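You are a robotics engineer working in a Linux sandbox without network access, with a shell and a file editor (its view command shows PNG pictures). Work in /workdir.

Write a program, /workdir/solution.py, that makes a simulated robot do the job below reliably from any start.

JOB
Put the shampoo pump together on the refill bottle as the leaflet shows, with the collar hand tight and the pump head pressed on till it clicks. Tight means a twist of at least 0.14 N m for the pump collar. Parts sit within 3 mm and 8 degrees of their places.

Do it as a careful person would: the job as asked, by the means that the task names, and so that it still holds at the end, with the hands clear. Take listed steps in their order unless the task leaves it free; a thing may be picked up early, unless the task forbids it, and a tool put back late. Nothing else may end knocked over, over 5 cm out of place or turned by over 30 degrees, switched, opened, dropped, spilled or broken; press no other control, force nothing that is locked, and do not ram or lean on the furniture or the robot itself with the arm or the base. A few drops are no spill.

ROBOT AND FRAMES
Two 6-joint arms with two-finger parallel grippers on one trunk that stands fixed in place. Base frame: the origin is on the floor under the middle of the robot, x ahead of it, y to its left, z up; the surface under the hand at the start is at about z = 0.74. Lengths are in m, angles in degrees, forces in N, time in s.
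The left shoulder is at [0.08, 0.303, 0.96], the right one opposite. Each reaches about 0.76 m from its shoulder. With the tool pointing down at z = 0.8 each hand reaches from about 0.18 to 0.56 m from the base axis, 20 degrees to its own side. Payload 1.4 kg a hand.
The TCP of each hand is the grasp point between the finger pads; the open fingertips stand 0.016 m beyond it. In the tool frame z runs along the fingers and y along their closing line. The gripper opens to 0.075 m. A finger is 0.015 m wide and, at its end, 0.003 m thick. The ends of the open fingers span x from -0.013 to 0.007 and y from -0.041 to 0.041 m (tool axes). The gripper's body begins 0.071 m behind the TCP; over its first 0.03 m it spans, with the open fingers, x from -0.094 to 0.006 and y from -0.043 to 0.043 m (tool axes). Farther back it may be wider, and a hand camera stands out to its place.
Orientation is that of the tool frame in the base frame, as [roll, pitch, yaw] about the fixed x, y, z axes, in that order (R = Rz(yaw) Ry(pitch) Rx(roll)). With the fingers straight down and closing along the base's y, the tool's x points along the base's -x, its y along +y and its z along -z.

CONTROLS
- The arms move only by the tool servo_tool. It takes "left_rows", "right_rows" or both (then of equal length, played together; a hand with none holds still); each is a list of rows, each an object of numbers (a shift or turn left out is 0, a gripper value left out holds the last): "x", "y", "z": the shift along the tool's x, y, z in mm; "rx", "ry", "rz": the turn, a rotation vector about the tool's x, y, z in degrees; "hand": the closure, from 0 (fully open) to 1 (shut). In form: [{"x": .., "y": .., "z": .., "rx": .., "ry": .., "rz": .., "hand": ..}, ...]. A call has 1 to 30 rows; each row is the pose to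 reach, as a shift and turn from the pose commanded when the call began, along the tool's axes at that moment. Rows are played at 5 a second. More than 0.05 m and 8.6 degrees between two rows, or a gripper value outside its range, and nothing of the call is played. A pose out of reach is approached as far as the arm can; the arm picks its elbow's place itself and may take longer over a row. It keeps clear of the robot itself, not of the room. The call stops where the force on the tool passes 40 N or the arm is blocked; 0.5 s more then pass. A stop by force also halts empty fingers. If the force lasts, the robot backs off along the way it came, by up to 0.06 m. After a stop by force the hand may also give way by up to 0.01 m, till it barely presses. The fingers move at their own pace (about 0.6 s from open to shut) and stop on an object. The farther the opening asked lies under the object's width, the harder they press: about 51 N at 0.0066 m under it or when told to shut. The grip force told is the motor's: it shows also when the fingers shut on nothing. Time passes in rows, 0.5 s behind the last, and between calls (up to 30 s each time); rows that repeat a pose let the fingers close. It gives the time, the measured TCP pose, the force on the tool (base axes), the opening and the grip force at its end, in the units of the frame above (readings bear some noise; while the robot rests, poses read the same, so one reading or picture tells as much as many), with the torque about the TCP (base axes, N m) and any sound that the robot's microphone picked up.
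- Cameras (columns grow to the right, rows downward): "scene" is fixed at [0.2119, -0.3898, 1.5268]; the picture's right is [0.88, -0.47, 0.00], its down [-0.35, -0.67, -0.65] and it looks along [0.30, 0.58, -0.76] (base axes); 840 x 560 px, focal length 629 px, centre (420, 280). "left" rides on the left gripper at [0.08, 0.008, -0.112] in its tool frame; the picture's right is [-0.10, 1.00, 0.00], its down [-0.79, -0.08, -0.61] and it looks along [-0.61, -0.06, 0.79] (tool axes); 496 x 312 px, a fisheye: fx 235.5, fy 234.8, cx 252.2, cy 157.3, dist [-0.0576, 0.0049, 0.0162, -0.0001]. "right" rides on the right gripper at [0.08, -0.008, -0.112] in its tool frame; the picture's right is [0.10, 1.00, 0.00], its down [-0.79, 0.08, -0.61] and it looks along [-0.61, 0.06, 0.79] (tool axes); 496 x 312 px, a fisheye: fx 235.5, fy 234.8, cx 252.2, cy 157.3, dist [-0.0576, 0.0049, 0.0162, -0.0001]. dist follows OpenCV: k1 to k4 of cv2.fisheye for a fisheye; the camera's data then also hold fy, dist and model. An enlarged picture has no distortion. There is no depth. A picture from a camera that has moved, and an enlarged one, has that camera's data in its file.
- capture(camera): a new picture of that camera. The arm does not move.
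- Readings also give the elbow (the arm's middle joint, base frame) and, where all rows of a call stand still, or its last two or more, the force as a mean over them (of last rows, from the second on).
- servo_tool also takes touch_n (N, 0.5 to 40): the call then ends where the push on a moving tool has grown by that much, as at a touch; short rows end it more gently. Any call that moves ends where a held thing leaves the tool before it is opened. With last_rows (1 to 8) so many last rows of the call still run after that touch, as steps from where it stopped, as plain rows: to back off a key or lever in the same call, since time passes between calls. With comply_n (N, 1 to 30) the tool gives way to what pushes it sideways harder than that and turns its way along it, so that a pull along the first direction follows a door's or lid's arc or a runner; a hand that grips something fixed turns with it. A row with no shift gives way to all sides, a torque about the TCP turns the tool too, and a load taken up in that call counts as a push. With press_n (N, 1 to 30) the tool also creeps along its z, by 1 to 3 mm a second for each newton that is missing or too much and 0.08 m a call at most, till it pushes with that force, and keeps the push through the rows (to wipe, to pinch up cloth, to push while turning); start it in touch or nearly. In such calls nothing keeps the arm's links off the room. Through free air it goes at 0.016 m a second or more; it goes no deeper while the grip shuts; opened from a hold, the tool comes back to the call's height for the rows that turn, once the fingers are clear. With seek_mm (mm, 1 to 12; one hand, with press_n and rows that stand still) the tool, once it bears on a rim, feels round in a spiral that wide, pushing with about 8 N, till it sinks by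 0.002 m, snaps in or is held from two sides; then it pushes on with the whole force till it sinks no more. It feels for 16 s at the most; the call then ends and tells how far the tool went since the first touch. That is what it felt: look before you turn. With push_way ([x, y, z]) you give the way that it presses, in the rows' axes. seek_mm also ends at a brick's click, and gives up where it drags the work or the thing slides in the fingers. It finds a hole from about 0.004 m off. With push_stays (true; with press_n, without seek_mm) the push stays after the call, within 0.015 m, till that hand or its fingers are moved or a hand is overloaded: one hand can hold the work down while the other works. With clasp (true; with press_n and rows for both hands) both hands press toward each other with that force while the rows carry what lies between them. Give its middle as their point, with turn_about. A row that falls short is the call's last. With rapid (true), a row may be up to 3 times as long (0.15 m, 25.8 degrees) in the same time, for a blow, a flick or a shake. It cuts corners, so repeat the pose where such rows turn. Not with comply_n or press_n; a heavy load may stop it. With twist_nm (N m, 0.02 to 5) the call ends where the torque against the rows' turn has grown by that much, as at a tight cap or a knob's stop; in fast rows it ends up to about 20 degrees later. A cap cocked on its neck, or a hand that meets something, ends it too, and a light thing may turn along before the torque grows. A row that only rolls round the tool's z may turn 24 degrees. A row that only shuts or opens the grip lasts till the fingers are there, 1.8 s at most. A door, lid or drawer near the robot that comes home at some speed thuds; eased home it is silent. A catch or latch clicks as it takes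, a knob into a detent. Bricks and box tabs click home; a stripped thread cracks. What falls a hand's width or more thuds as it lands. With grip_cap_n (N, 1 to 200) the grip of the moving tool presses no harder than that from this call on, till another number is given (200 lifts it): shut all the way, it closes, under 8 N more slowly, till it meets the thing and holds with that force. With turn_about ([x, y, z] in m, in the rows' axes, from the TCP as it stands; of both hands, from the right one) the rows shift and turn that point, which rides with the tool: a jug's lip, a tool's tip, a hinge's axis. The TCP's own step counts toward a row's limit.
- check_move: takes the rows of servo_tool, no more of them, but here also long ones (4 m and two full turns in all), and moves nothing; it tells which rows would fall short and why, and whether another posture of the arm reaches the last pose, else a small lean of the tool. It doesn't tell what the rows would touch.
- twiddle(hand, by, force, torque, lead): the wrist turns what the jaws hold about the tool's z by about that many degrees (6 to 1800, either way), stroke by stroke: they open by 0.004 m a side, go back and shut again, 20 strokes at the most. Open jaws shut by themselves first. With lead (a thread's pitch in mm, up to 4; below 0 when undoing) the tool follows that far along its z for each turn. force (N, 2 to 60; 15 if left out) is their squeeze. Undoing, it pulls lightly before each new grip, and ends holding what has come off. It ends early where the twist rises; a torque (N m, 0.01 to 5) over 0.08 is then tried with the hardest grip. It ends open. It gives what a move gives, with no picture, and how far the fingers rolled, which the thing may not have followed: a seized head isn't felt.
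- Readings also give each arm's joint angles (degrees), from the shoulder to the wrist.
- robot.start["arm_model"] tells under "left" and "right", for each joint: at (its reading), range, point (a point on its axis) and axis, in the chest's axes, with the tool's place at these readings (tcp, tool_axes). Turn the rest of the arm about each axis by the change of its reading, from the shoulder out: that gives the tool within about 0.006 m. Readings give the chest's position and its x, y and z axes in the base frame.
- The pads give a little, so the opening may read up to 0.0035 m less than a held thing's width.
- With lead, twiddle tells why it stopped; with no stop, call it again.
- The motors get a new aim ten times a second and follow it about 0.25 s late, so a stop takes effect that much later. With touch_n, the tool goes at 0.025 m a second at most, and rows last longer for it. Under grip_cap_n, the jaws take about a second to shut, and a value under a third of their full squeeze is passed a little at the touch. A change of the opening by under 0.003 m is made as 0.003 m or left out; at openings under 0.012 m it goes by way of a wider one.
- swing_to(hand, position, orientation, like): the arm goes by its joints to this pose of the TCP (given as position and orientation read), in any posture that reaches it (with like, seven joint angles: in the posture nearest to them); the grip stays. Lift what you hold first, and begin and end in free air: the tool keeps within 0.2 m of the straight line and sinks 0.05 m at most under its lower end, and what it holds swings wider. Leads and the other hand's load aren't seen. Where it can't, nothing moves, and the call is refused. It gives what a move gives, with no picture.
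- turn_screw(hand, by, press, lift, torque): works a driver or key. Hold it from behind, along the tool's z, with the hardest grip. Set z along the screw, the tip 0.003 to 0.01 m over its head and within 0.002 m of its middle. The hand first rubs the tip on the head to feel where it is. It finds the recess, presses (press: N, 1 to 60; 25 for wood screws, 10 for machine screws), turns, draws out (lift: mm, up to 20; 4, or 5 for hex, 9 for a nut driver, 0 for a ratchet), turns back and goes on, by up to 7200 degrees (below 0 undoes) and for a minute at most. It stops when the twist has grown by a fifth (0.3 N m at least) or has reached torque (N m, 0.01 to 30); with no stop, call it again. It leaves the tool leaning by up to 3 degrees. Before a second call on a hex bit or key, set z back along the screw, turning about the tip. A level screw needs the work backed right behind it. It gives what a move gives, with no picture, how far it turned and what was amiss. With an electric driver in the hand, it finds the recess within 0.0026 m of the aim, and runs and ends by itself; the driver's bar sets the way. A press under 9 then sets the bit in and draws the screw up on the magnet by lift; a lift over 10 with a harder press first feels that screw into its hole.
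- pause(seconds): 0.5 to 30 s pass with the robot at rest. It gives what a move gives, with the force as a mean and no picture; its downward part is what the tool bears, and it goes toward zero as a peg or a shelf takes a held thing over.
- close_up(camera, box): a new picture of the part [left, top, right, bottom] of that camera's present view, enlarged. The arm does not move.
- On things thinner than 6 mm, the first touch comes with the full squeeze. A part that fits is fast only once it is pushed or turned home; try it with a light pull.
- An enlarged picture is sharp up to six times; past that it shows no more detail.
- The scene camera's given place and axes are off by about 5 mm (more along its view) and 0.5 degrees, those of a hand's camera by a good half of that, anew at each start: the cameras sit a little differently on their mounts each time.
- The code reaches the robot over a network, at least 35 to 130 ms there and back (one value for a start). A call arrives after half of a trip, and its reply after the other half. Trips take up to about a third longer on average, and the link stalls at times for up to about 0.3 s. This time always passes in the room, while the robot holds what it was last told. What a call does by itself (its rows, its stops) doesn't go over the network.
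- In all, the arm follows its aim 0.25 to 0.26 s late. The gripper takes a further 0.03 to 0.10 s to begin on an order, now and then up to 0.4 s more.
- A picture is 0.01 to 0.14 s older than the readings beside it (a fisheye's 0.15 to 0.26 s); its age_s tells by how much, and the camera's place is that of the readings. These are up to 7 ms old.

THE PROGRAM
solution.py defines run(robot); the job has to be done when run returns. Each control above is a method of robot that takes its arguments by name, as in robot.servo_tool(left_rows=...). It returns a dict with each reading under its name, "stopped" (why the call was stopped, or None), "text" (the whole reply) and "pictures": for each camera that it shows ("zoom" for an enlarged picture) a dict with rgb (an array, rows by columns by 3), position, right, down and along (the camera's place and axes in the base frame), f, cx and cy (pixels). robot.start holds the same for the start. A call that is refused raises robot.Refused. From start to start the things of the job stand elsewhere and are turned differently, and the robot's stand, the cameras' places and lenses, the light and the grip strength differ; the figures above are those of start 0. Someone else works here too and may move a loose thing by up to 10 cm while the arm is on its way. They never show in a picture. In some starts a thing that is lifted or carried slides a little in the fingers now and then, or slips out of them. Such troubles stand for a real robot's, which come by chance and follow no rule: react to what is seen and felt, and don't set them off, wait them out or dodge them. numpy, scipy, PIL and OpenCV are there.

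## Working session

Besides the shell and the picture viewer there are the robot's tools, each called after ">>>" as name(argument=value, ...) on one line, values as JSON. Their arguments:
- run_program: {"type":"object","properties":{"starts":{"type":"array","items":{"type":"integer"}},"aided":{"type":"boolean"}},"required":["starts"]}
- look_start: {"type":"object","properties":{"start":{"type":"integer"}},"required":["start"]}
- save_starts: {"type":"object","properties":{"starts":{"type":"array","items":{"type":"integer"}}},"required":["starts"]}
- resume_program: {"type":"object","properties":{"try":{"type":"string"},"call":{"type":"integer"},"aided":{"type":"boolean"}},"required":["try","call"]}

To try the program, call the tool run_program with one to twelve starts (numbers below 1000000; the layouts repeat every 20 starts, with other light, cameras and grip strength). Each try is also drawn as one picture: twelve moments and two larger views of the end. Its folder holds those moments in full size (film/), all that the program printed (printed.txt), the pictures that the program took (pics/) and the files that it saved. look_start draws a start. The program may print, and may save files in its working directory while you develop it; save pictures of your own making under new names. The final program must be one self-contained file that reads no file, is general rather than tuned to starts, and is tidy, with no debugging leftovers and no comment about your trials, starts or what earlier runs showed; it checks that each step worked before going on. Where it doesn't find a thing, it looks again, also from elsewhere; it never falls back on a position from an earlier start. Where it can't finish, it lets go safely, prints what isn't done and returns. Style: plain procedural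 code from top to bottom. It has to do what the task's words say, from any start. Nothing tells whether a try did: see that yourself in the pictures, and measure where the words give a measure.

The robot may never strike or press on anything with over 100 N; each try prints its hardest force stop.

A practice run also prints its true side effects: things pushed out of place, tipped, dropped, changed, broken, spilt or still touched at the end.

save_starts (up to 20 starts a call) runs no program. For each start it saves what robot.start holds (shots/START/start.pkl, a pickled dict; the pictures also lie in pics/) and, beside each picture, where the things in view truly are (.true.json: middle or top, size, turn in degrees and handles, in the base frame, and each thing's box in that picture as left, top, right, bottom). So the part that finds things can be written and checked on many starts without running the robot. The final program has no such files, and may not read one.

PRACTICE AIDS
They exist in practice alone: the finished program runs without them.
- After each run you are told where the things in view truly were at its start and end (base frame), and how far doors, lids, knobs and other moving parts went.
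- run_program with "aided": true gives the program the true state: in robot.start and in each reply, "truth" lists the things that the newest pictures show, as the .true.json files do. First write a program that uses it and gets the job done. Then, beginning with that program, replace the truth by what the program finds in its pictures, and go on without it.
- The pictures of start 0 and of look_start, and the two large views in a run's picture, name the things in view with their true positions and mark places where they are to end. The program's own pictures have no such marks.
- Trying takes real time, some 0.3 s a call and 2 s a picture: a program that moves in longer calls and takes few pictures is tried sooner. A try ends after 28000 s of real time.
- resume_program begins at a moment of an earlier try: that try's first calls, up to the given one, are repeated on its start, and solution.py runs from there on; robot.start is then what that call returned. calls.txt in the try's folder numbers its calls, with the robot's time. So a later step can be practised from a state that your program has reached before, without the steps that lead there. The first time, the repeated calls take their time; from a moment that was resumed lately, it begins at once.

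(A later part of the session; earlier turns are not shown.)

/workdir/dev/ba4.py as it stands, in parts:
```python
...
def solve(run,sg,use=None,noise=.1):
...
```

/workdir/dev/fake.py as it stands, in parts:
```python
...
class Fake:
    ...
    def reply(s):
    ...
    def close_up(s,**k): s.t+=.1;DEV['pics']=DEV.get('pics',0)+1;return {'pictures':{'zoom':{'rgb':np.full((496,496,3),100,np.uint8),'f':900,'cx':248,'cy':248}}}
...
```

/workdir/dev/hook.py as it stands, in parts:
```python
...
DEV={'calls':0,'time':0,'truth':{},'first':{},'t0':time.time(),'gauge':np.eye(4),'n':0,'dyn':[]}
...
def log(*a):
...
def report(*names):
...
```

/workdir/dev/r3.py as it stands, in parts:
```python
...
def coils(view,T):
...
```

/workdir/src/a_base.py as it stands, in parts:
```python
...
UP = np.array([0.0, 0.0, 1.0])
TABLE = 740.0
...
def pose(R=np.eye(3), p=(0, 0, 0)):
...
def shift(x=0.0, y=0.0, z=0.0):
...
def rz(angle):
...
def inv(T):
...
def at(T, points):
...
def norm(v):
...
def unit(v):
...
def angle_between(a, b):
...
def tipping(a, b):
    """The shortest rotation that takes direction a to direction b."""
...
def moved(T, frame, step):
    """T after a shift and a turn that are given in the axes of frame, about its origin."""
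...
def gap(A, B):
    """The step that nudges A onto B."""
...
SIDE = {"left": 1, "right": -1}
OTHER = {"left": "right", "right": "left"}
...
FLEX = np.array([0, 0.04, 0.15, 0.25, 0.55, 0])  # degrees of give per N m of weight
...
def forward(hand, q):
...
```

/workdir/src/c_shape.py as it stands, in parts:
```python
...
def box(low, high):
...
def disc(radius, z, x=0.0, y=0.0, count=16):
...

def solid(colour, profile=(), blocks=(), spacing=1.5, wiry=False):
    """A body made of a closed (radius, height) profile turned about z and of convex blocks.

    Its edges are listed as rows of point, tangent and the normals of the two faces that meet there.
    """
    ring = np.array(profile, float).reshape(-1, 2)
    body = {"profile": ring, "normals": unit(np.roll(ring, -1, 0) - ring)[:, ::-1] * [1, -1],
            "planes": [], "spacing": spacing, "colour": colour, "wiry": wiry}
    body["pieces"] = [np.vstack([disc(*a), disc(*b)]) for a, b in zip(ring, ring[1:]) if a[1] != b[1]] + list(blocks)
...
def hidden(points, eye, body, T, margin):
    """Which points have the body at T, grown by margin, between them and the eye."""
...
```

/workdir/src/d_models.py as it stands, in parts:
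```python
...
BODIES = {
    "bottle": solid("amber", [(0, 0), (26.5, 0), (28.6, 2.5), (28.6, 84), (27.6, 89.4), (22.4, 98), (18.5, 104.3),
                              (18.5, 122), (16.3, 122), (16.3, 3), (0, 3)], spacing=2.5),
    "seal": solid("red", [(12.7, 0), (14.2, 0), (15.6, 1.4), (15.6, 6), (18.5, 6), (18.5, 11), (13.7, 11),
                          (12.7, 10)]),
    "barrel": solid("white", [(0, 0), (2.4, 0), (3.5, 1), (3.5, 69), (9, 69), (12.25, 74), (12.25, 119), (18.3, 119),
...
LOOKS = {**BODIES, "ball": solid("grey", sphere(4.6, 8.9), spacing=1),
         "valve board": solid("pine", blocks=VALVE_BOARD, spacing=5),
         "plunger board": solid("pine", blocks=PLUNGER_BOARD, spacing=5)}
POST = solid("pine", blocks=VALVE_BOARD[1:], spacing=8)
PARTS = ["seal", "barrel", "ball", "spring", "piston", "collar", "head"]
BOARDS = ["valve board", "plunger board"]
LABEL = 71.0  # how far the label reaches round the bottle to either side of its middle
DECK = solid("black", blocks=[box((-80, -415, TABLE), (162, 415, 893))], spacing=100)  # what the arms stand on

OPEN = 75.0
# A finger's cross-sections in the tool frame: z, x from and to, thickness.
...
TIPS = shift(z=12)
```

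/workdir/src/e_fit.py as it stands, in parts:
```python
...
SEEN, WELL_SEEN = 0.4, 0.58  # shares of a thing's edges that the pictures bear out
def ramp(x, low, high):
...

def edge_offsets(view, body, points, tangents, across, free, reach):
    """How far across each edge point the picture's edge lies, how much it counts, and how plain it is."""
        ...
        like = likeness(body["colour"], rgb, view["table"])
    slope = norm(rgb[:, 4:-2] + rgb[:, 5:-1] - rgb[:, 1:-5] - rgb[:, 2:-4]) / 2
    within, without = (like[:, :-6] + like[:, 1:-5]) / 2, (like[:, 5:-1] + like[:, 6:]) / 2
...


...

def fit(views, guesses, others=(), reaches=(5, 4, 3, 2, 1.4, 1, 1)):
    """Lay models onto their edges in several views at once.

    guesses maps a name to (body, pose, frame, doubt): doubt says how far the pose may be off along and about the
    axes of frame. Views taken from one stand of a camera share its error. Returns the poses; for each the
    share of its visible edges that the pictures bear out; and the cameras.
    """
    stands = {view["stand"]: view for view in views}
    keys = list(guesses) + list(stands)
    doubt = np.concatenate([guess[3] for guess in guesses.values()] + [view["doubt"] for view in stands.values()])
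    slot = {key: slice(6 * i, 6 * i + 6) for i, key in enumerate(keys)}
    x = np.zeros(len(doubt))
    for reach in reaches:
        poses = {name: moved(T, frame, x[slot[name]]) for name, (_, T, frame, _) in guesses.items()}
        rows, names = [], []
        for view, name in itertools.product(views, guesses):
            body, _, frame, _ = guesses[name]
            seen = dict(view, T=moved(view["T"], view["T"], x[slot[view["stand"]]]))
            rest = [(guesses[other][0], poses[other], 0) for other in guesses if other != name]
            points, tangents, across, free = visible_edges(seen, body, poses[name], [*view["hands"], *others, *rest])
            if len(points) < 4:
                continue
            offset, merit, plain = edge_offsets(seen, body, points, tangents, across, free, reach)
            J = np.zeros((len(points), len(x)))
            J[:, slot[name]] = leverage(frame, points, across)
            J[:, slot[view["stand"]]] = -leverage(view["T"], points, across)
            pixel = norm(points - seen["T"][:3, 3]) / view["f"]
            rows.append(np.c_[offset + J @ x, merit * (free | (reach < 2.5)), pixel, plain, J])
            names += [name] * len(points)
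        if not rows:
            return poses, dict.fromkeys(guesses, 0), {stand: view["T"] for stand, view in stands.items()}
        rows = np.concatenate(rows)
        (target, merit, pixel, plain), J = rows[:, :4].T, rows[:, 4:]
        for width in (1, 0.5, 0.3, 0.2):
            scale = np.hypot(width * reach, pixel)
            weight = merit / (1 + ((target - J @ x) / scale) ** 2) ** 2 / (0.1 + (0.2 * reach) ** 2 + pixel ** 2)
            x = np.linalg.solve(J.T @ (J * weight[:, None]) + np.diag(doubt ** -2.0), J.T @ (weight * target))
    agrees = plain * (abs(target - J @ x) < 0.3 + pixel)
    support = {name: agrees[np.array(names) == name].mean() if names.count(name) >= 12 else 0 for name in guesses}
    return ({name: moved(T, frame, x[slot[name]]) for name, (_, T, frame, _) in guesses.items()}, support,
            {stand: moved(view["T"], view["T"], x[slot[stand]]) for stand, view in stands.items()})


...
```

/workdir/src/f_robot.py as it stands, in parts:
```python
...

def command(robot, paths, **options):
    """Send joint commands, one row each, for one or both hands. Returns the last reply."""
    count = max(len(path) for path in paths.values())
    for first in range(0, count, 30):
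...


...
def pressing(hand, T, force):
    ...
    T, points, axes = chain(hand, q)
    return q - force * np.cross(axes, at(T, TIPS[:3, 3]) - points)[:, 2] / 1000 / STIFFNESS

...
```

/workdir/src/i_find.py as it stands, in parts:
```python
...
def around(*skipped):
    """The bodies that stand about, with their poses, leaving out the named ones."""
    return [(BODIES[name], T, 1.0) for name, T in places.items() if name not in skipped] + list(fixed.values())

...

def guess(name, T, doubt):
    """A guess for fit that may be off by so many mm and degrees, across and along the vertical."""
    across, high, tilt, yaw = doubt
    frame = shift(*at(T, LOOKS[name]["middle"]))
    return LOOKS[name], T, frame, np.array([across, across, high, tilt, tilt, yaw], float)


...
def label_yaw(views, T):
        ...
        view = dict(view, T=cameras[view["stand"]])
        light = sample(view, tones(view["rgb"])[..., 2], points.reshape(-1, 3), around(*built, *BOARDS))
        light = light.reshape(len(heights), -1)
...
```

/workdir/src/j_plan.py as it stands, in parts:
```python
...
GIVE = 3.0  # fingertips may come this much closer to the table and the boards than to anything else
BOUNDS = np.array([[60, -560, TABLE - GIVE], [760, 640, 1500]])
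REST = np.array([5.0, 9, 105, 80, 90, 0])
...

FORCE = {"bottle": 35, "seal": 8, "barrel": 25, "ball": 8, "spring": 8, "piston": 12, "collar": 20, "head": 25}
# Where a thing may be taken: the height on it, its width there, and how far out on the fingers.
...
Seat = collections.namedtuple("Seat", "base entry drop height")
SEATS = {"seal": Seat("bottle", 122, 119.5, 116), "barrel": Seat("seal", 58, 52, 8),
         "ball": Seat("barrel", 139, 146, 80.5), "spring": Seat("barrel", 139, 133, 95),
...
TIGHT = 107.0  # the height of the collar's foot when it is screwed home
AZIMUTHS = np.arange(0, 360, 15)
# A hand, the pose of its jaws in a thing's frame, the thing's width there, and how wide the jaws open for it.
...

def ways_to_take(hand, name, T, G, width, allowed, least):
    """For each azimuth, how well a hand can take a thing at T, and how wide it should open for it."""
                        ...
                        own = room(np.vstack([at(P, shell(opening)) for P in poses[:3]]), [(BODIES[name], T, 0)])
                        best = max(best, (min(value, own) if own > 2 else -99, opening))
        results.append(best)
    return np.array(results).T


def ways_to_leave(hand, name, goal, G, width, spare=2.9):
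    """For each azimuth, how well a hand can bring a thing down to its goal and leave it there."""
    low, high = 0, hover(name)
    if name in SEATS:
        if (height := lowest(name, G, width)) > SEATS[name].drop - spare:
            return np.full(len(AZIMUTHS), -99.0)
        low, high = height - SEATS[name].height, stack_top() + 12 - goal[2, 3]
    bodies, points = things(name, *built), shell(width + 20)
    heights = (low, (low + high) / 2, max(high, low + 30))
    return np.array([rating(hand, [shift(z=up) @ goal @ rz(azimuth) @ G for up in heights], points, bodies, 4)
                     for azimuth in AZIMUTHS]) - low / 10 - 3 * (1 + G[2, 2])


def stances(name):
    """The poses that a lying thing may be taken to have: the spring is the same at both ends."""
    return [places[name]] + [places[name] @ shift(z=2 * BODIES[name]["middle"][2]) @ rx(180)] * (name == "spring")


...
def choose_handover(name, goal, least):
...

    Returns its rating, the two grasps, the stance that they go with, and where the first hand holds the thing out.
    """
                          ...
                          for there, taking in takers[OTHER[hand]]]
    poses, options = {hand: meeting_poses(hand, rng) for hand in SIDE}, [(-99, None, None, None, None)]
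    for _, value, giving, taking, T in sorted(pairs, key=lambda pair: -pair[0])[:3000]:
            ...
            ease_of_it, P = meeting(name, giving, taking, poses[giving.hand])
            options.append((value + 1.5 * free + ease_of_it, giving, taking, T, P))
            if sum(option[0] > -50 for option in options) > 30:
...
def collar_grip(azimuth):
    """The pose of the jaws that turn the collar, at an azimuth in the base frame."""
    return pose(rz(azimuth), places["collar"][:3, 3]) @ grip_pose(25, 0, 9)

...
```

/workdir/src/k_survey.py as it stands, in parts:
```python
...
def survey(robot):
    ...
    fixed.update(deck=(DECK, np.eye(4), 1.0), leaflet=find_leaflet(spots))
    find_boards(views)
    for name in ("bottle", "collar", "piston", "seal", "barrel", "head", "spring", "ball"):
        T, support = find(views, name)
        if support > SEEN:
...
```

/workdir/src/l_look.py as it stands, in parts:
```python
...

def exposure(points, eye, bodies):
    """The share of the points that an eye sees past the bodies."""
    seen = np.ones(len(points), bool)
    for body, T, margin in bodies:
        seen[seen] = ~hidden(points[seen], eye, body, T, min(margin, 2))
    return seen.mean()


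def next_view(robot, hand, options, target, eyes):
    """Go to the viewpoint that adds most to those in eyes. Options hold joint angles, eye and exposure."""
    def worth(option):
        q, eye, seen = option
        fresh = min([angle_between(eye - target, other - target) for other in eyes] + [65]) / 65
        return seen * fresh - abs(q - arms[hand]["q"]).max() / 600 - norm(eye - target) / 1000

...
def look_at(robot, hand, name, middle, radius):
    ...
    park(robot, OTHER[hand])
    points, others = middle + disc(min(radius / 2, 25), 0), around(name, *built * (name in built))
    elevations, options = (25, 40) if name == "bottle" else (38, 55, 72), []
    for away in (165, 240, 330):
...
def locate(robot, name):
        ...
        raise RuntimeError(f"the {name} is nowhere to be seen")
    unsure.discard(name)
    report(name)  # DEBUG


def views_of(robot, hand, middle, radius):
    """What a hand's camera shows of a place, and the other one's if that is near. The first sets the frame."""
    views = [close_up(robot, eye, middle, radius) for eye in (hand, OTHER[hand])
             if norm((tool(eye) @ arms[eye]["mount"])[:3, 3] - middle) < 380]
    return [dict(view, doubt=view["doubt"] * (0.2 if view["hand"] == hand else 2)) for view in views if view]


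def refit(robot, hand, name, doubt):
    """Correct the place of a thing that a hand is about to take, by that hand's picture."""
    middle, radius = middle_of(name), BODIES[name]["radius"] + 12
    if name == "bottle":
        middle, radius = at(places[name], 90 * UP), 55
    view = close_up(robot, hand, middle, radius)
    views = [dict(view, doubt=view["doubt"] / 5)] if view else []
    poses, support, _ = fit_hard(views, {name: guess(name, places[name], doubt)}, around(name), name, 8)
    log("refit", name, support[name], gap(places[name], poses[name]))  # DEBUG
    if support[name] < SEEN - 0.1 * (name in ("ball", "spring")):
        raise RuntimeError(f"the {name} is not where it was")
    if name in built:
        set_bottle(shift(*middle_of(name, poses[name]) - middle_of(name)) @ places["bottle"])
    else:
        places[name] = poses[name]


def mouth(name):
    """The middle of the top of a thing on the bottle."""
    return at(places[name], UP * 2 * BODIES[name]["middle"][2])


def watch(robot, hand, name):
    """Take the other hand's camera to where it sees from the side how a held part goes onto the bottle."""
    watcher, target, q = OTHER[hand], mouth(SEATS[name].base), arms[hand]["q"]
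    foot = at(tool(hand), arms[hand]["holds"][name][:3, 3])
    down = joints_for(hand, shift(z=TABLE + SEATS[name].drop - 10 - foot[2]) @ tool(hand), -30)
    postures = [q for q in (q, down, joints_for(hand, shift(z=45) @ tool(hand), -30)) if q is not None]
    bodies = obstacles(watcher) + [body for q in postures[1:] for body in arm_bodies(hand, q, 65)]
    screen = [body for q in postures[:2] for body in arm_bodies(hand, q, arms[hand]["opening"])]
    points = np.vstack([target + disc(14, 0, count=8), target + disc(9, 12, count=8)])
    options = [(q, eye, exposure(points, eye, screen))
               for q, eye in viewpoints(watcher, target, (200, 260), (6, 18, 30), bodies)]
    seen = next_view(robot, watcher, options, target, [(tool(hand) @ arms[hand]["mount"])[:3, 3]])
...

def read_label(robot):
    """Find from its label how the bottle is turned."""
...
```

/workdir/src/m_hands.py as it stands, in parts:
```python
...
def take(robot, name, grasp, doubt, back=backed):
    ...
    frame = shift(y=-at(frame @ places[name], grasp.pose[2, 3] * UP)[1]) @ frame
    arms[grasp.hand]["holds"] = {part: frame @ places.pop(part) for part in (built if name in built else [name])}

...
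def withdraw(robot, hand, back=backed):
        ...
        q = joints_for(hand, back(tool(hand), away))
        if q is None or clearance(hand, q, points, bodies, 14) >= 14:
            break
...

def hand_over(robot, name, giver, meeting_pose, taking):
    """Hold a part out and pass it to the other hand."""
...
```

```bash
cd /workdir && cp -r src src_013 && cat dev/lib.py && python3 - <<'EOF'
import re
def sub(f,a,b,n=1):
    s=open(f).read(); assert s.count(a)>=1,(f,a); assert n!=1 or s.count(a)==1,(f,a,s.count(a)); open(f,'w').write(s.replace(a,b))
sub('src/c_shape.py','def solid(colour, profile=(), blocks=(), spacing=1.5, wiry=False):','def solid(colour, profile=(), blocks=(), spacing=1.5, wiry=False, trust=1.0):')
sub('src/c_shape.py','''    Its edges are listed as rows of point, tangent and the normals of the two faces that meet there.
''','''    Its edges are listed as rows of point, tangent and the normals of the two faces that meet there. Trust says how
    much they count in a fit.
''')
sub('src/c_shape.py','"colour": colour, "wiry": wiry}','"colour": colour, "wiry": wiry, "trust": trust, "riders": []}')
sub('src/d_models.py','''[(0, 0), (26.5, 0), (28.6, 2.5), (28.6, 84), (27.6, 89.4), (22.4, 98), (18.5, 104.3),
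                              (18.5, 122), (16.3, 122), (16.3, 3), (0, 3)], spacing=2.5),''','''[(0, 0), (26.5, 0), (28.6, 2.5), (28.6, 83), (26.3, 92), (18.6, 102.3), (18.6, 122),
                              (16.3, 122), (16.3, 3), (0, 3)], spacing=2.5, trust=0.15),''')
sub('src/d_models.py','''  # what the arms stand on
''','''  # what the arms stand on
WALL = solid("white", blocks=[box((-200, 565, TABLE), (1000, 700, 1600))], spacing=300)  # seen from between the boards
''')
s=open('src/e_fit.py').read()
a=s.index('def edge_offsets'); b=s.index('    slope = norm(')
s=s[:a]+'''def coils(view, T):
    """A picture, from 0 to 60, of where a view shows thin wires side by side across the axis of the spring at T."""
    middle = at(T, BODIES["spring"]["middle"])
    way = unit(project(view, middle + T[:3, 2]) - project(view, middle)) * view["f"] / norm(middle - view["T"][:3, 3])

    def smoothed(picture, how, length):
        half = (way * length / 2).clip(-40, 40).round().astype(int)
        size = abs(half).max()
        line = cv2.line(np.zeros((2 * size + 1, 2 * size + 1), np.uint8), size - half, size + half, 1)
        return cv2.morphologyEx(picture, how, line)

    picture = tones(view["rgb"]) @ np.float32([[0, -2], [0, 2], [1, 0]])
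    thin = norm(smoothed(picture, cv2.MORPH_CLOSE, 3.5) - smoothed(picture, cv2.MORPH_OPEN, 3.5))
    wires = ramp(thin, 0.08, 0.4) * (0.25 + 0.75 * likeness("grey", view["rgb"], view["table"]))
    return 60 * smoothed(wires, cv2.MORPH_CLOSE, 7)


def edge_offsets(view, body, points, tangents, across, free, reach):
    """How far across each edge point the picture's edge lies, how much it counts, and how plain it is."""
    pixels = project(view, points)
    step = project(view, points + across) - pixels
    along = project(view, points + tangents) - pixels
    s = np.linspace(-1, 1, 31) * max(1.3 * reach, 7 / np.median(norm(step)))
    beside = np.array([-0.3, 0, 0.3]) * body["spacing"]
    grid = pixels[:, None] + s[:, None] * step[:, None] + beside[:, None, None, None] * along[:, None]
    rgb = cv2.remap(view["coils" if body["wiry"] else "rgb"], grid.reshape(-1, len(s), 2).astype(np.float32), None,
                    cv2.INTER_LINEAR, borderMode=cv2.BORDER_REPLICATE).reshape(3, len(points), len(s), -1).mean(0)
    like = rgb[..., 0] / 60 if body["wiry"] else likeness(body["colour"], rgb, view["table"])
'''+s[b:]
a=s.index('def fit(views')
s=s[:a]+'''def fit(views, guesses, others=(), reaches=(5, 4, 3, 2, 1.4, 1, 1)):
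    """Lay models onto their edges in several views at once.

    guesses maps a name to (body, pose, frame, doubt): doubt says how far the pose may be off along and about the
    axes of frame. Bodies may ride on the body. Views taken from one stand of a camera share its error. Returns the
    poses; for each the share of its visible edges that the pictures bear out; and the cameras.
    """
    if "spring" in guesses:
        views = [dict(view, coils=coils(view, guesses["spring"][1])) for view in views]
    stands = {view["stand"]: view for view in views}
    keys = list(guesses) + list(stands)
    doubt = np.concatenate([guess[3] for guess in guesses.values()] + [view["doubt"] for view in stands.values()])
    slot = {key: slice(6 * i, 6 * i + 6) for i, key in enumerate(keys)}
    x = np.zeros(len(doubt))
    for reach in reaches:
        poses = {name: moved(T, frame, x[slot[name]]) for name, (_, T, frame, _) in guesses.items()}
        members = [(name, member, poses[name] @ P) for name, (body, *_) in guesses.items()
                   for member, P in [(body, np.eye(4)), *body["riders"]]]
        rows, names = [], []
        for view, (name, body, T) in itertools.product(views, members):
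            seen = dict(view, T=moved(view["T"], view["T"], x[slot[view["stand"]]]))
            rest = [(other, P, 0) for _, other, P in members if other is not body]
            points, tangents, across, free = visible_edges(seen, body, T, [*view["hands"], *others, *rest])
            if len(points) < 4:
                continue
            offset, merit, plain = edge_offsets(seen, body, points, tangents, across, free, reach)
            J = np.zeros((len(points), len(x)))
            J[:, slot[name]] = leverage(guesses[name][2], points, across)
            J[:, slot[view["stand"]]] = -leverage(view["T"], points, across)
            pixel, trust = norm(points - seen["T"][:3, 3]) / view["f"], np.full(len(points), body["trust"])
            rows.append(np.c_[offset + J @ x, merit * trust * (free | (reach < 2.5)), pixel, plain, trust, J])
            names += [name] * len(points)
        if not rows:
            return poses, dict.fromkeys(guesses, 0), {stand: view["T"] for stand, view in stands.items()}
        rows = np.concatenate(rows)
        (target, merit, pixel, plain, trust), J = rows[:, :5].T, rows[:, 5:]
        for width in (1, 0.5, 0.3, 0.2):
            scale = np.hypot(width * reach, pixel)
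            weight = merit / (1 + ((target - J @ x) / scale) ** 2) ** 2 / (0.1 + (0.2 * reach) ** 2 + pixel ** 2)
            x = np.linalg.solve(J.T @ (J * weight[:, None]) + np.diag(doubt ** -2.0), J.T @ (weight * target))
    agrees = plain * (abs(target - J @ x) < 0.3 + pixel)
    support = {name: np.average(agrees, weights=trust * (np.array(names) == name)) if names.count(name) >= 12 else 0
               for name in guesses}
    return ({name: moved(T, frame, x[slot[name]]) for name, (_, T, frame, _) in guesses.items()}, support,
            {stand: moved(view["T"], view["T"], x[slot[stand]]) for stand, view in stands.items()})


def fit_hard(views, guesses, others, names, tries=12):
    """Fit, and start anew from farther off for as long as the pictures do not bear out the named things well."""
    best, rng = fit(views, guesses, others), np.random.default_rng(0)
    needed = sum(best[1].values()) + 0.08
    for turn in range(tries):
        name = min(names, key=best[1].get)
        if best[1][name] > WELL_SEEN:
            break
        body, T, frame, doubt = guesses[name]
        if turn % 3:
            result = fit(views, guesses | {name: (body, moved(T, frame, rng.normal(0, 2 * doubt)), frame, doubt)}, others)
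        else:
            shaken = [dict(view, T=moved(view["T"], view["T"], rng.normal(0, view["doubt"]) * bool(turn))) for view in views]
            result = fit(shaken, guesses, others, (11, 9, 7, 5, 4, 3, 2, 1.4, 1, 1))
        if sum(result[1].values()) > needed:
            best, needed = result, sum(result[1].values())
    return best
'''
open('src/e_fit.py','w').write(s)

sub('src/i_find.py','''    """The bodies that stand about, with their poses, leaving out the named ones."""
''','''    """The bodies that stand about, with their poses, leaving out the named ones; with the bottle, all on it."""
    skipped += tuple(built) * ("bottle" in skipped)
''')
sub('src/i_find.py','''def guess(name, T, doubt):
    """A guess for fit that may be off by so many mm and degrees, across and along the vertical."""
    across, high, tilt, yaw = doubt
    frame = shift(*at(T, LOOKS[name]["middle"]))
    return LOOKS[name], T, frame, np.array([across, across, high, tilt, tilt, yaw], float)
''','''def guess(name, T, doubt, *skipped):
    """A guess for fit that may be off by so many mm and degrees, across and along the vertical.

    On the bottle ride the parts that show there, leaving out the named ones.
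    """
    across, high, tilt, yaw = doubt
    frame = shift(*at(T, LOOKS[name]["middle"]))
    riders = [(BODIES[part], inv(places["bottle"]) @ places[part]) for part in built[1:]
              if name == "bottle" and part not in ("ball", "spring", *skipped)]
    return dict(LOOKS[name], riders=riders), T, frame, np.array([across, across, high, tilt, tilt, yaw], float)
''')
sub('src/i_find.py','around(*built, *BOARDS))','around("bottle", *BOARDS))')
sub('src/k_survey.py','''    find_boards(views)
''','''    find_boards(views)
    fixed["wall"] = (WALL, shift(y=np.mean([places[board][1, 3] for board in BOARDS])), 1.0)
''')
sub('src/f_robot.py','''def command(robot, paths, **options):
    """Send joint commands, one row each, for one or both hands. Returns the last reply."""
''','''def split(hand, start, end):
    """The fewest rows that take a hand from one posture to the next."""
    step = gap(forward(hand, start), forward(hand, end))
    return np.linspace(start, end, int(max(norm(step[:3]) / 44, norm(step[3:]) / 7.8)) + 2)[1:]


def command(robot, paths, **options):
    """Send joint commands for one or both hands. Returns the last reply."""
    paths = {hand: np.vstack([split(hand, a, b) for a, b in itertools.pairwise([arms[hand]["command"], *path])])
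             for hand, path in paths.items()}
''')
sub('src/f_robot.py','''[:, 2] / 1000 / STIFFNESS''','''[:, 2] / 1000 * (1 / STIFFNESS + FLEX)''')
EOF
```

```text
import glob,pickle,sys,os,time
for f in sorted(glob.glob('/workdir/src/*.py')): exec(compile(open(f).read(),f,'exec'))
np.set_printoptions(precision=2,suppress=True,linewidth=200)
VERB='-v' in sys.argv
def fmt(a):
    if isinstance(a,np.ndarray) and a.shape==(4,4): return '<%s z%s>'%(a[:3,3].round(1),a[:3,2].round(2))
    if isinstance(a,(tuple,list)): return '['+' '.join(map(fmt,a))+']'
    if isinstance(a,dict): return '{'+', '.join(f'{k}: {fmt(v)}' for k,v in a.items())+'}'
    return '%.2f'%a if isinstance(a,float) else str(a)
def log(*a):
    if VERB: print(*map(fmt,a))
def sheet(ims,name='/workdir/pics/v.png',cols=4,size=400):
    ims=[cv2.resize(i,(size,size),interpolation=cv2.INTER_AREA) for i in ims]
    while len(ims)%cols: ims.append(np.zeros_like(ims[0]))
    cv2.imwrite(name,np.vstack([np.hstack(ims[i:i+cols]) for i in range(0,len(ims),cols)])[...,::-1])
def dump(*a): pass
def overlay(view,things,cam=None,others=()):
    v=dict(view,T=view['T'] if cam is None else cam);im=cv2.resize(view['rgb'],None,fx=2,fy=2,interpolation=cv2.INTER_CUBIC)
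    for body,T in things:
        p,t,a,free=visible_edges(v,body,T,[*view['hands'],*others,*[(b,U,0) for b,U in things if U is not T]])
        for u,f in zip(project(v,p),free): cv2.circle(im,tuple((u*2+.5).round().astype(int).tolist()),1,(0,255,0) if f else (255,255,0),-1)
    return im
NAMES={'bottle':'refill bottle','seal':'neck seal','barrel':'pump barrel','ball':'valve ball','spring':'pump spring','piston':'piston','collar':'pump collar','head':'pump head','valve board':'valve board','plunger board':'plunger board'}
def load(k):
    d=pickle.load(open(f'/workdir/data/survey{k}.pkl','rb'))
    arms.clear();arms.update(d['arms']);places.clear();fixed.clear()
    for v in d['views']: v['rgb']=cv2.imdecode(v['rgb'],1);locate_view(v)
    return d
```

```bash
cd /workdir && python3 - <<'EOF'
def sub(f,a,b,n=1):
    s=open(f).read(); assert s.count(a)>=1,(f,a); assert n!=1 or s.count(a)==1,(f,a,s.count(a)); open(f,'w').write(s.replace(a,b))
def between(f,a,b,new):
    s=open(f).read(); i=s.index(a); j=s.index(b,i) if b else len(s); open(f,'w').write(s[:i]+new+s[j:])
f='src/j_plan.py'
sub(f,'[760, 640, 1500]','[760, 700, 1500]')
sub(f,'"spring": 8,','"spring": 15,')
between(f,'SEATS = {','AZIMUTHS =','''SEATS = {"seal": Seat("bottle", 122, 121, 116), "barrel": Seat("seal", 58, 52, 8),
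         "ball": Seat("barrel", 139, 146, 80.5), "spring": Seat("barrel", 139, 133, 95),
         "piston": Seat("barrel", 139, 132, 125), "collar": Seat("barrel", 131, 123.5, 117),
         "head": Seat("piston", 175, 172, 163)}
OVER_PISTON = Seat("piston", 143, 140, 137)  # the collar has to find the piston, which may lean, before the barrel
TIGHT = 108.0  # the height of the collar's foot when it is screwed home
''')
sub(f,'''                        best = max(best, (min(value, own) if own > 2 else -99, opening))
        results.append(best)
''','''                        best = max(best, (min(value, own) if own > 2 else -99, opening))
            if best[0] > -50:
                best = best[0] - 5 * (1 - in_sight(name, T, poses[-1] @ arms[hand]["mount"])), best[1]
        results.append(best)
''')
sub(f,'''def ways_to_take(''','''def exposure(points, eye, bodies):
    """The share of the points that an eye sees past the bodies."""
    seen = np.ones(len(points), bool)
    for body, T, margin in bodies:
        seen[seen] = ~hidden(points[seen], eye, body, T, min(margin, 2))
    return seen.mean()


def in_sight(name, T, camera):
    """How much of a thing at T a camera sees past the post."""
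    return exposure(at(T, BODIES[name]["skin"][::4]), camera[:3, 3], [(POST, places[BOARDS[0]], -1)])


def ways_to_take(''')
between(f,'def ways_to_leave','def stances','''def ways_to_leave(hand, name, goal, G, width, spare=2.9):
    """For each azimuth, how well a hand can bring a thing down to its goal and leave it there.

    The other hand can watch best along the closing line of the jaws, so that should run sideways.
    """
    low, high = 0, hover(name)
    if name in SEATS:
        if (height := lowest(name, G, width)) > SEATS[name].drop - spare:
            return np.full(len(AZIMUTHS), -99.0)
        low, high = height - SEATS[name].height, stack_top() + 12 - goal[2, 3]
    bodies, points = things(name, *built), shell(width + 20)
    heights = (low, (low + high) / 2, max(high, low + 30))
    return np.array([rating(hand, [raised(T, up) for up in heights], points, bodies, 4) + 2.5 * abs(T[1, 1])
                     for T in (goal @ rz(azimuth) @ G for azimuth in AZIMUTHS)]) - low / 10 - 3 * (1 + G[2, 2])


''')
sub(f,'''    return pose(rz(azimuth), places["collar"][:3, 3]) @ grip_pose(25, 0, 9)''','''    return pose(rz(azimuth), (*places["bottle"][:2, 3], places["collar"][2, 3])) @ grip_pose(25, 0, 9)''')

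f='src/l_look.py'
between(f,'def exposure','def next_view','')
sub(f,'''    points, others = middle + disc(min(radius / 2, 25), 0), around(name, *built * (name in built))
    elevations, options = (25, 40) if name == "bottle" else (38, 55, 72), []''','''    points, others = middle + disc(min(radius / 2, 25), 0), around(name)
    elevations, options = (25, 40) if name == "bottle" else (38, 55, 72), []''')
between(f,'def views_of','def read_label','''def views_of(robot, hand, middle, radius):
    """What a hand's camera shows of a place, and the other one's if that is near. The first sets the frame."""
    views = [close_up(robot, eye, middle, radius) for eye in (hand, OTHER[hand])
             if norm((tool(eye) @ arms[eye]["mount"])[:3, 3] - middle) < 380]
    return [dict(view, doubt=view["doubt"] * (0.2 if view["hand"] == hand else np.repeat([3.5, 2], 3)))
            for view in views if view]


def lose(name):
    """Enter a thing that is not where it was as lying somewhere about or below there."""
    T = raised(places[name], TABLE - at(places[name], BODIES[name]["skin"])[:, 2].min())
    if name == "bottle":
        set_bottle(T)
    else:
        places[name] = T
    unsure.add(name)


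def refit(robot, hand, name, doubt):
    """Correct the place of a thing that a hand is about to take, by that hand's picture."""
    middle, radius = middle_of(name), BODIES[name]["radius"] + 12
    if name == "bottle":
        middle, radius = at(places[name], 100 * UP), 60
    if in_sight(name, places[name], tool(hand) @ arms[hand]["mount"]) < 0.5:
        return
    view = close_up(robot, hand, middle, radius)
    views = [dict(view, doubt=view["doubt"] / 5)] if view else []
    poses, support, _ = fit_hard(views, {name: guess(name, places[name], doubt)}, around(name), [name], 9)
    log("refit", name, support[name], gap(places[name], poses[name]))  # DEBUG
    if support[name] < SEEN - 0.1 * (name in ("ball", "spring")):
        lose(name)
        raise RuntimeError(f"the {name} is not where it was")
    if name == "bottle":
        set_bottle(poses[name])
    else:
        places[name] = poses[name]


def mouth(name, T=None):
    """The middle of the top of a thing."""
    return at(places[name] if T is None else T, UP * 2 * BODIES[name]["middle"][2])


def watch(robot, hand, name):
    """Take the other hand's camera to where it sees from the side how a held part goes onto the bottle."""
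    watcher, target, q = OTHER[hand], mouth(SEATS[name].base), arms[hand]["q"]
    foot = at(tool(hand), arms[hand]["holds"][name][:3, 3])
    down = joints_for(hand, shift(z=TABLE + SEATS[name].drop - 10 - foot[2]) @ tool(hand), -30)
    postures = [q for q in (q, down, joints_for(hand, shift(z=45) @ tool(hand), -30)) if q is not None]
    bodies = obstacles(watcher) + [body for q in postures[1:] for body in arm_bodies(hand, q, 65)]
    screen = [body for q in postures[:2] for body in arm_bodies(hand, q, arms[hand]["opening"])]
    points, closing = np.vstack([target + disc(14, 0, count=8), target + disc(9, 12, count=8)]), tool(hand)[:3, 1]
    options = [(q, eye, exposure(points, eye, screen) * (0.1 + abs(unit(eye - target) @ closing)))
               for q, eye in viewpoints(watcher, target, (200, 260), (6, 18, 30), bodies)]
    seen = next_view(robot, watcher, options, target, [(tool(hand) @ arms[hand]["mount"])[:3, 3]])
    log("watch", seen, len(options), arms[watcher]["q"], unit((tool(watcher) @ arms[watcher]["mount"])[:3, 3] - target) @ closing)  # DEBUG


def compare(views, name, part, doubt=1.0, sure=True):
    """Fit a guess of a part together with the bottle and what is on it, and enter those where they are seen.

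    Returns the part's pose and the share of its edges that are borne out. If sure, the part is sought harder.
    """
    guesses = {"bottle": guess("bottle", places["bottle"], np.array([2.5, 2, 0.3, 0.01]) * doubt, name, "piston")}
    if "piston" in built:
        guesses["piston"] = guess("piston", places["piston"], np.array([2.5, 2, 3, 0.01]) * doubt)
    guesses[name] = part
    poses, support, cams = fit_hard(views, guesses, around("bottle", name), ["bottle"] + [name] * sure)
    log("compare", name, support, *(gap(guesses[n][1], poses[n]) for n in guesses), "cam", *(gap(v["T"], cams[v["stand"]])[:3] for v in views[1:]))  # DEBUG
    if support["bottle"] < SEEN:
        raise RuntimeError("the bottle is not where it was")
    set_bottle(pose(places["bottle"], mouth("bottle", poses["bottle"]) - mouth("bottle", np.eye(4))))
    if "piston" in built and support["piston"] > SEEN:
        places["piston"] = poses["piston"]
    return poses[name], support[name]


def top_views(robot, hand, top):
    """Views of the bottle from its shoulder up to a point."""
    bottom = at(places["bottle"], 100 * UP)
    return views_of(robot, hand, (bottom + top) / 2, norm(top - bottom) / 2 + 22)


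def measure(robot, hand, name, doubt):
    """Measure a held part against what it goes onto. Returns its pose in the bottle's frame."""
    T = tool(hand) @ arms[hand]["holds"][name]
    slack = (1.5, 0.3, 1.5, 0.01, 0.01, 0.01) if name == "ball" else (2.5, 0.5, 2.5, 1.5, 5, 3)
    part = BODIES[name], T, tool(hand) @ TIPS, np.array(slack) * doubt
    T, support = compare(top_views(robot, hand, mouth(name, T)), name, part, doubt, name != "ball")
    if support < 0.3 and name != "ball":
        raise RuntimeError(f"the {name} is not seen in the hand")
    arms[hand]["holds"][name] = inv(tool(hand)) @ T
    return inv(places["bottle"]) @ T


def inspect(views, name, T, doubt, sure=True):
    """Seek a part on the bottle near the pose T, and enter it. Returns its pose in the bottle's frame, or None."""
    T, support = compare(views, name, guess(name, T, doubt), 1, sure)
    log("inspect", name, support, inv(places["bottle"]) @ T)  # DEBUG
    if support < SEEN:
        return None
    places[name] = T
    return inv(places["bottle"]) @ T


''')

f='src/m_hands.py'
between(f,'def hand_over',None,'''def holder_of(name):
    return next((hand for hand in SIDE if name in arms[hand]["holds"]), None)


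def pick_up(robot, name):
    """Find a part and take it in a grasp in which it can be put on the bottle, or passed on for that."""
    if name in unsure or name not in places:
        locate(robot, name)
    for hand in SIDE:
        park(robot, hand)
    goal, passing = places["bottle"] @ shift(z=SEATS[name].height), None
    for least in (0.5, -3.5):
        value, grasp, stance = choose_grasp(name, goal, least)
        log("grasp", name, value, grasp)  # DEBUG
        if value < -50:
            value, grasp, stance, passing = choose_handover(name, goal, least)
            log("handover", value, grasp, passing)  # DEBUG
        if value > -50:
            break
    else:
        unsure.add(name)
        raise RuntimeError(f"the {name} cannot be taken")
    places[name], arms[grasp.hand]["passing"] = stance, passing
    take(robot, name, grasp, (2, 0.7, 0.01, 0.01) if name == "ball" else (2, 0.7, 2, 2))
    withdraw(robot, grasp.hand, raised)
    check_grip(grasp.hand, name)


def hand_over(robot, name):
    """Hold a part out and pass it to the other hand."""
    giver = holder_of(name)
    meeting_pose, taking = arms[giver]["passing"]
    travel(robot, giver, joints_for(giver, meeting_pose))
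    check_grip(giver, name)
    places[name] = tool(giver) @ arms[giver]["holds"][name]
    refit(robot, giver, name, (2, 2, 4, 4))
    take(robot, name, taking, (2.5, 2.5, 3, 3), drawn)
    arms[giver]["holds"], arms[taking.hand]["passing"] = {}, None
    release(robot, giver, 12)
    slide(robot, giver, drawn(tool(giver), 50), 8)


def bring(robot, hand, name):
    """Carry a part over the bottle."""
    park(robot, OTHER[hand])
    G, goal = inv(arms[hand]["holds"][name]), places["bottle"] @ shift(z=SEATS[name].height)
    ratings = ways_to_leave(hand, name, goal, G, arms[hand]["width"], -10)
    over = raised(goal, stack_top() + 14 - goal[2, 3])
    azimuths = [0] if name == "head" else [AZIMUTHS[k] for k in np.argsort(-ratings)[:4] if ratings[k] > -50]
    travel(robot, hand, *(joints_for(hand, over @ rz(azimuth) @ G, 0) for azimuth in azimuths))
    check_grip(hand, name)


def held_height(hand, name):
    """How high the foot of a held part is over the bottle's foot."""
    return at(tool(hand), arms[hand]["holds"][name][:3, 3])[2] - places["bottle"][2, 3]


def on_axis(hand, name, seat, height):
    """The pose of the jaws that holds a part in line with a seat, at a height over the bottle's foot."""
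    H = arms[hand]["holds"][name]
    R = (tool(hand) @ H)[:3, :3]
    R = places["bottle"] if name == "head" else tipping(R[:, 2], UP) @ R
    return pose(R, (*mouth(seat.base)[:2], places["bottle"][2, 3] + height)) @ inv(H)


def leading_point(seat):
    """The point on a part's axis at which its close fit begins."""
    return UP * (mouth(seat.base)[2] - places["bottle"][2, 3] - seat.entry)


def line_up(robot, hand, name, seat, height, within):
    """Bring a held part in line at this height, measuring till it is within so many mm."""
    for turn in range(7):
        check_grip(hand, name)
        measure(robot, hand, name, 0.6 if turn else 1)
        goal, point = on_axis(hand, name, seat, height), at(arms[hand]["holds"][name], leading_point(seat))
        miss, tilt = at(goal, point) - at(tool(hand), point), norm(gap(tool(hand), goal)[3:])
        log("  miss", miss, tilt)  # DEBUG
        if norm(miss[:2]) < within + 0.2 * turn and abs(miss[2]) < 5 and tilt < 2.5 + 0.3 * turn:
            return
        slide(robot, hand, goal, 5)
        if within < 2:
            settle(robot, hand, goal, point)
    raise RuntimeError(f"the {name} could not be lined up")


def lower(robot, hand, name, seat, end, pace):
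    """Lower a held part in line to a height."""
    start = held_height(hand, name)
    heights = start + (end - start) * paced(int(abs(end - start) / pace) + 2)
    path = [joints_for(hand, on_axis(hand, name, seat, height), -1) for height in heights]
    if any(q is None for q in path) or follow(robot, {hand: path})["stopped"]:
        raise RuntimeError(f"the {name} could not be lowered")
    check_grip(hand, name)


def insert(robot, hand, name, seat):
    """Line a held part up and lower it into a seat, again and again till it is seen to be in."""
    lead = leading_point(seat)[2]
    if lead > 15:
        line_up(robot, hand, name, seat, seat.entry + lead + 12, 3.5)
        lower(robot, hand, name, seat, seat.entry + 8, 5)
    for _ in range(5):
        line_up(robot, hand, name, seat, seat.entry + 7, 2 if name in ("ball", "barrel") else 1)
        end = max(min(lowest(name, inv(arms[hand]["holds"][name]), arms[hand]["width"]), seat.drop - 3), seat.height)
        lower(robot, hand, name, seat, end - 2 * (end < seat.height + 1), 2.5)
        T = measure(robot, hand, name, 0.8)
        off = norm((at(places["bottle"] @ T, leading_point(seat)) - mouth(seat.base))[:2])
        log("  lowered to", end, T, "off", off, DEV["reply"][hand + "_force"]), report(name, "bottle")  # DEBUG
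        if T[2, 3] < seat.drop and off < 3.5 and angle_between(T[:3, 2], UP) < 8:
            return
        slide(robot, hand, raised(tool(hand), seat.entry + 7 - T[2, 3]), 5)
    raise RuntimeError(f"the {name} does not go in")


def in_place(name, T):
    """Whether a part at T, in the bottle's frame, sits as it should."""
    upright = angle_between(T[:3, 2], UP) < (12 if name in ("piston", "head") else 6)
    return upright and T[2, 3] < SEATS[name].height + 4.5 and norm(T[:2, 3]) < 4


def seated(robot, hand, name):
    """Whether a part that has been let go sits in its place. The ball and the spring sink out of sight."""
    left_at, home, T = inv(places["bottle"]) @ places[name], shift(z=SEATS[name].height), None
    views = top_views(robot, hand, at(places["bottle"], 165 * UP))
    if name in ("ball", "spring"):
        T = inspect(views, name, places[name], (2, 4, 6, 6), False) if name == "spring" else None
        T = home if (T is None or T[2, 3] < SEATS[name].height + 20) and "thud" not in "".join(sounds) else T
    else:
        for start, doubt in [(home, (1.5, 3, 3, 4)), (left_at, (2, 8, 6, 6))] * 2:
            if T is None or not in_place(name, T):
                views = views or look_at(robot, hand, "bottle", at(places["bottle"], 130 * UP), 60)
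                seen = inspect(views, name, places["bottle"] @ start, doubt)
                T, views = T if seen is None else seen, views * (start is home)
    report(name, "bottle")  # DEBUG
    if T is None:
        lose(name)
    elif name in PARTS[:4] and in_place(name, T):
        places[name] = places["bottle"] @ home
    return T is not None and in_place(name, T)
''')
sub(f,'''    arms[grasp.hand]["holds"] = {part''','''    unsure.discard(name)
    arms[grasp.hand]["holds"] = {part''')
sub(f,'''        if q is None or clearance(hand, q, points, bodies, 14) >= 14:''','''        if q is None or clearance(hand, q, points, bodies, 18) >= 18:''')

f='src/j_plan.py'
sub(f,'''    Returns its rating, the two grasps, the stance that they go with, and where the first hand holds the thing out.''','''    Returns its rating, the first grasp, the stance that it goes with, and the meeting pose with the second grasp.''')
sub(f,'[(-99, None, None, None, None)]','[(-99, None, None, None)]')
sub(f,'ease_of_it, giving, taking, T, P))','ease_of_it, giving, T, (P, taking)))')
EOF
```

```text
(no output)
```

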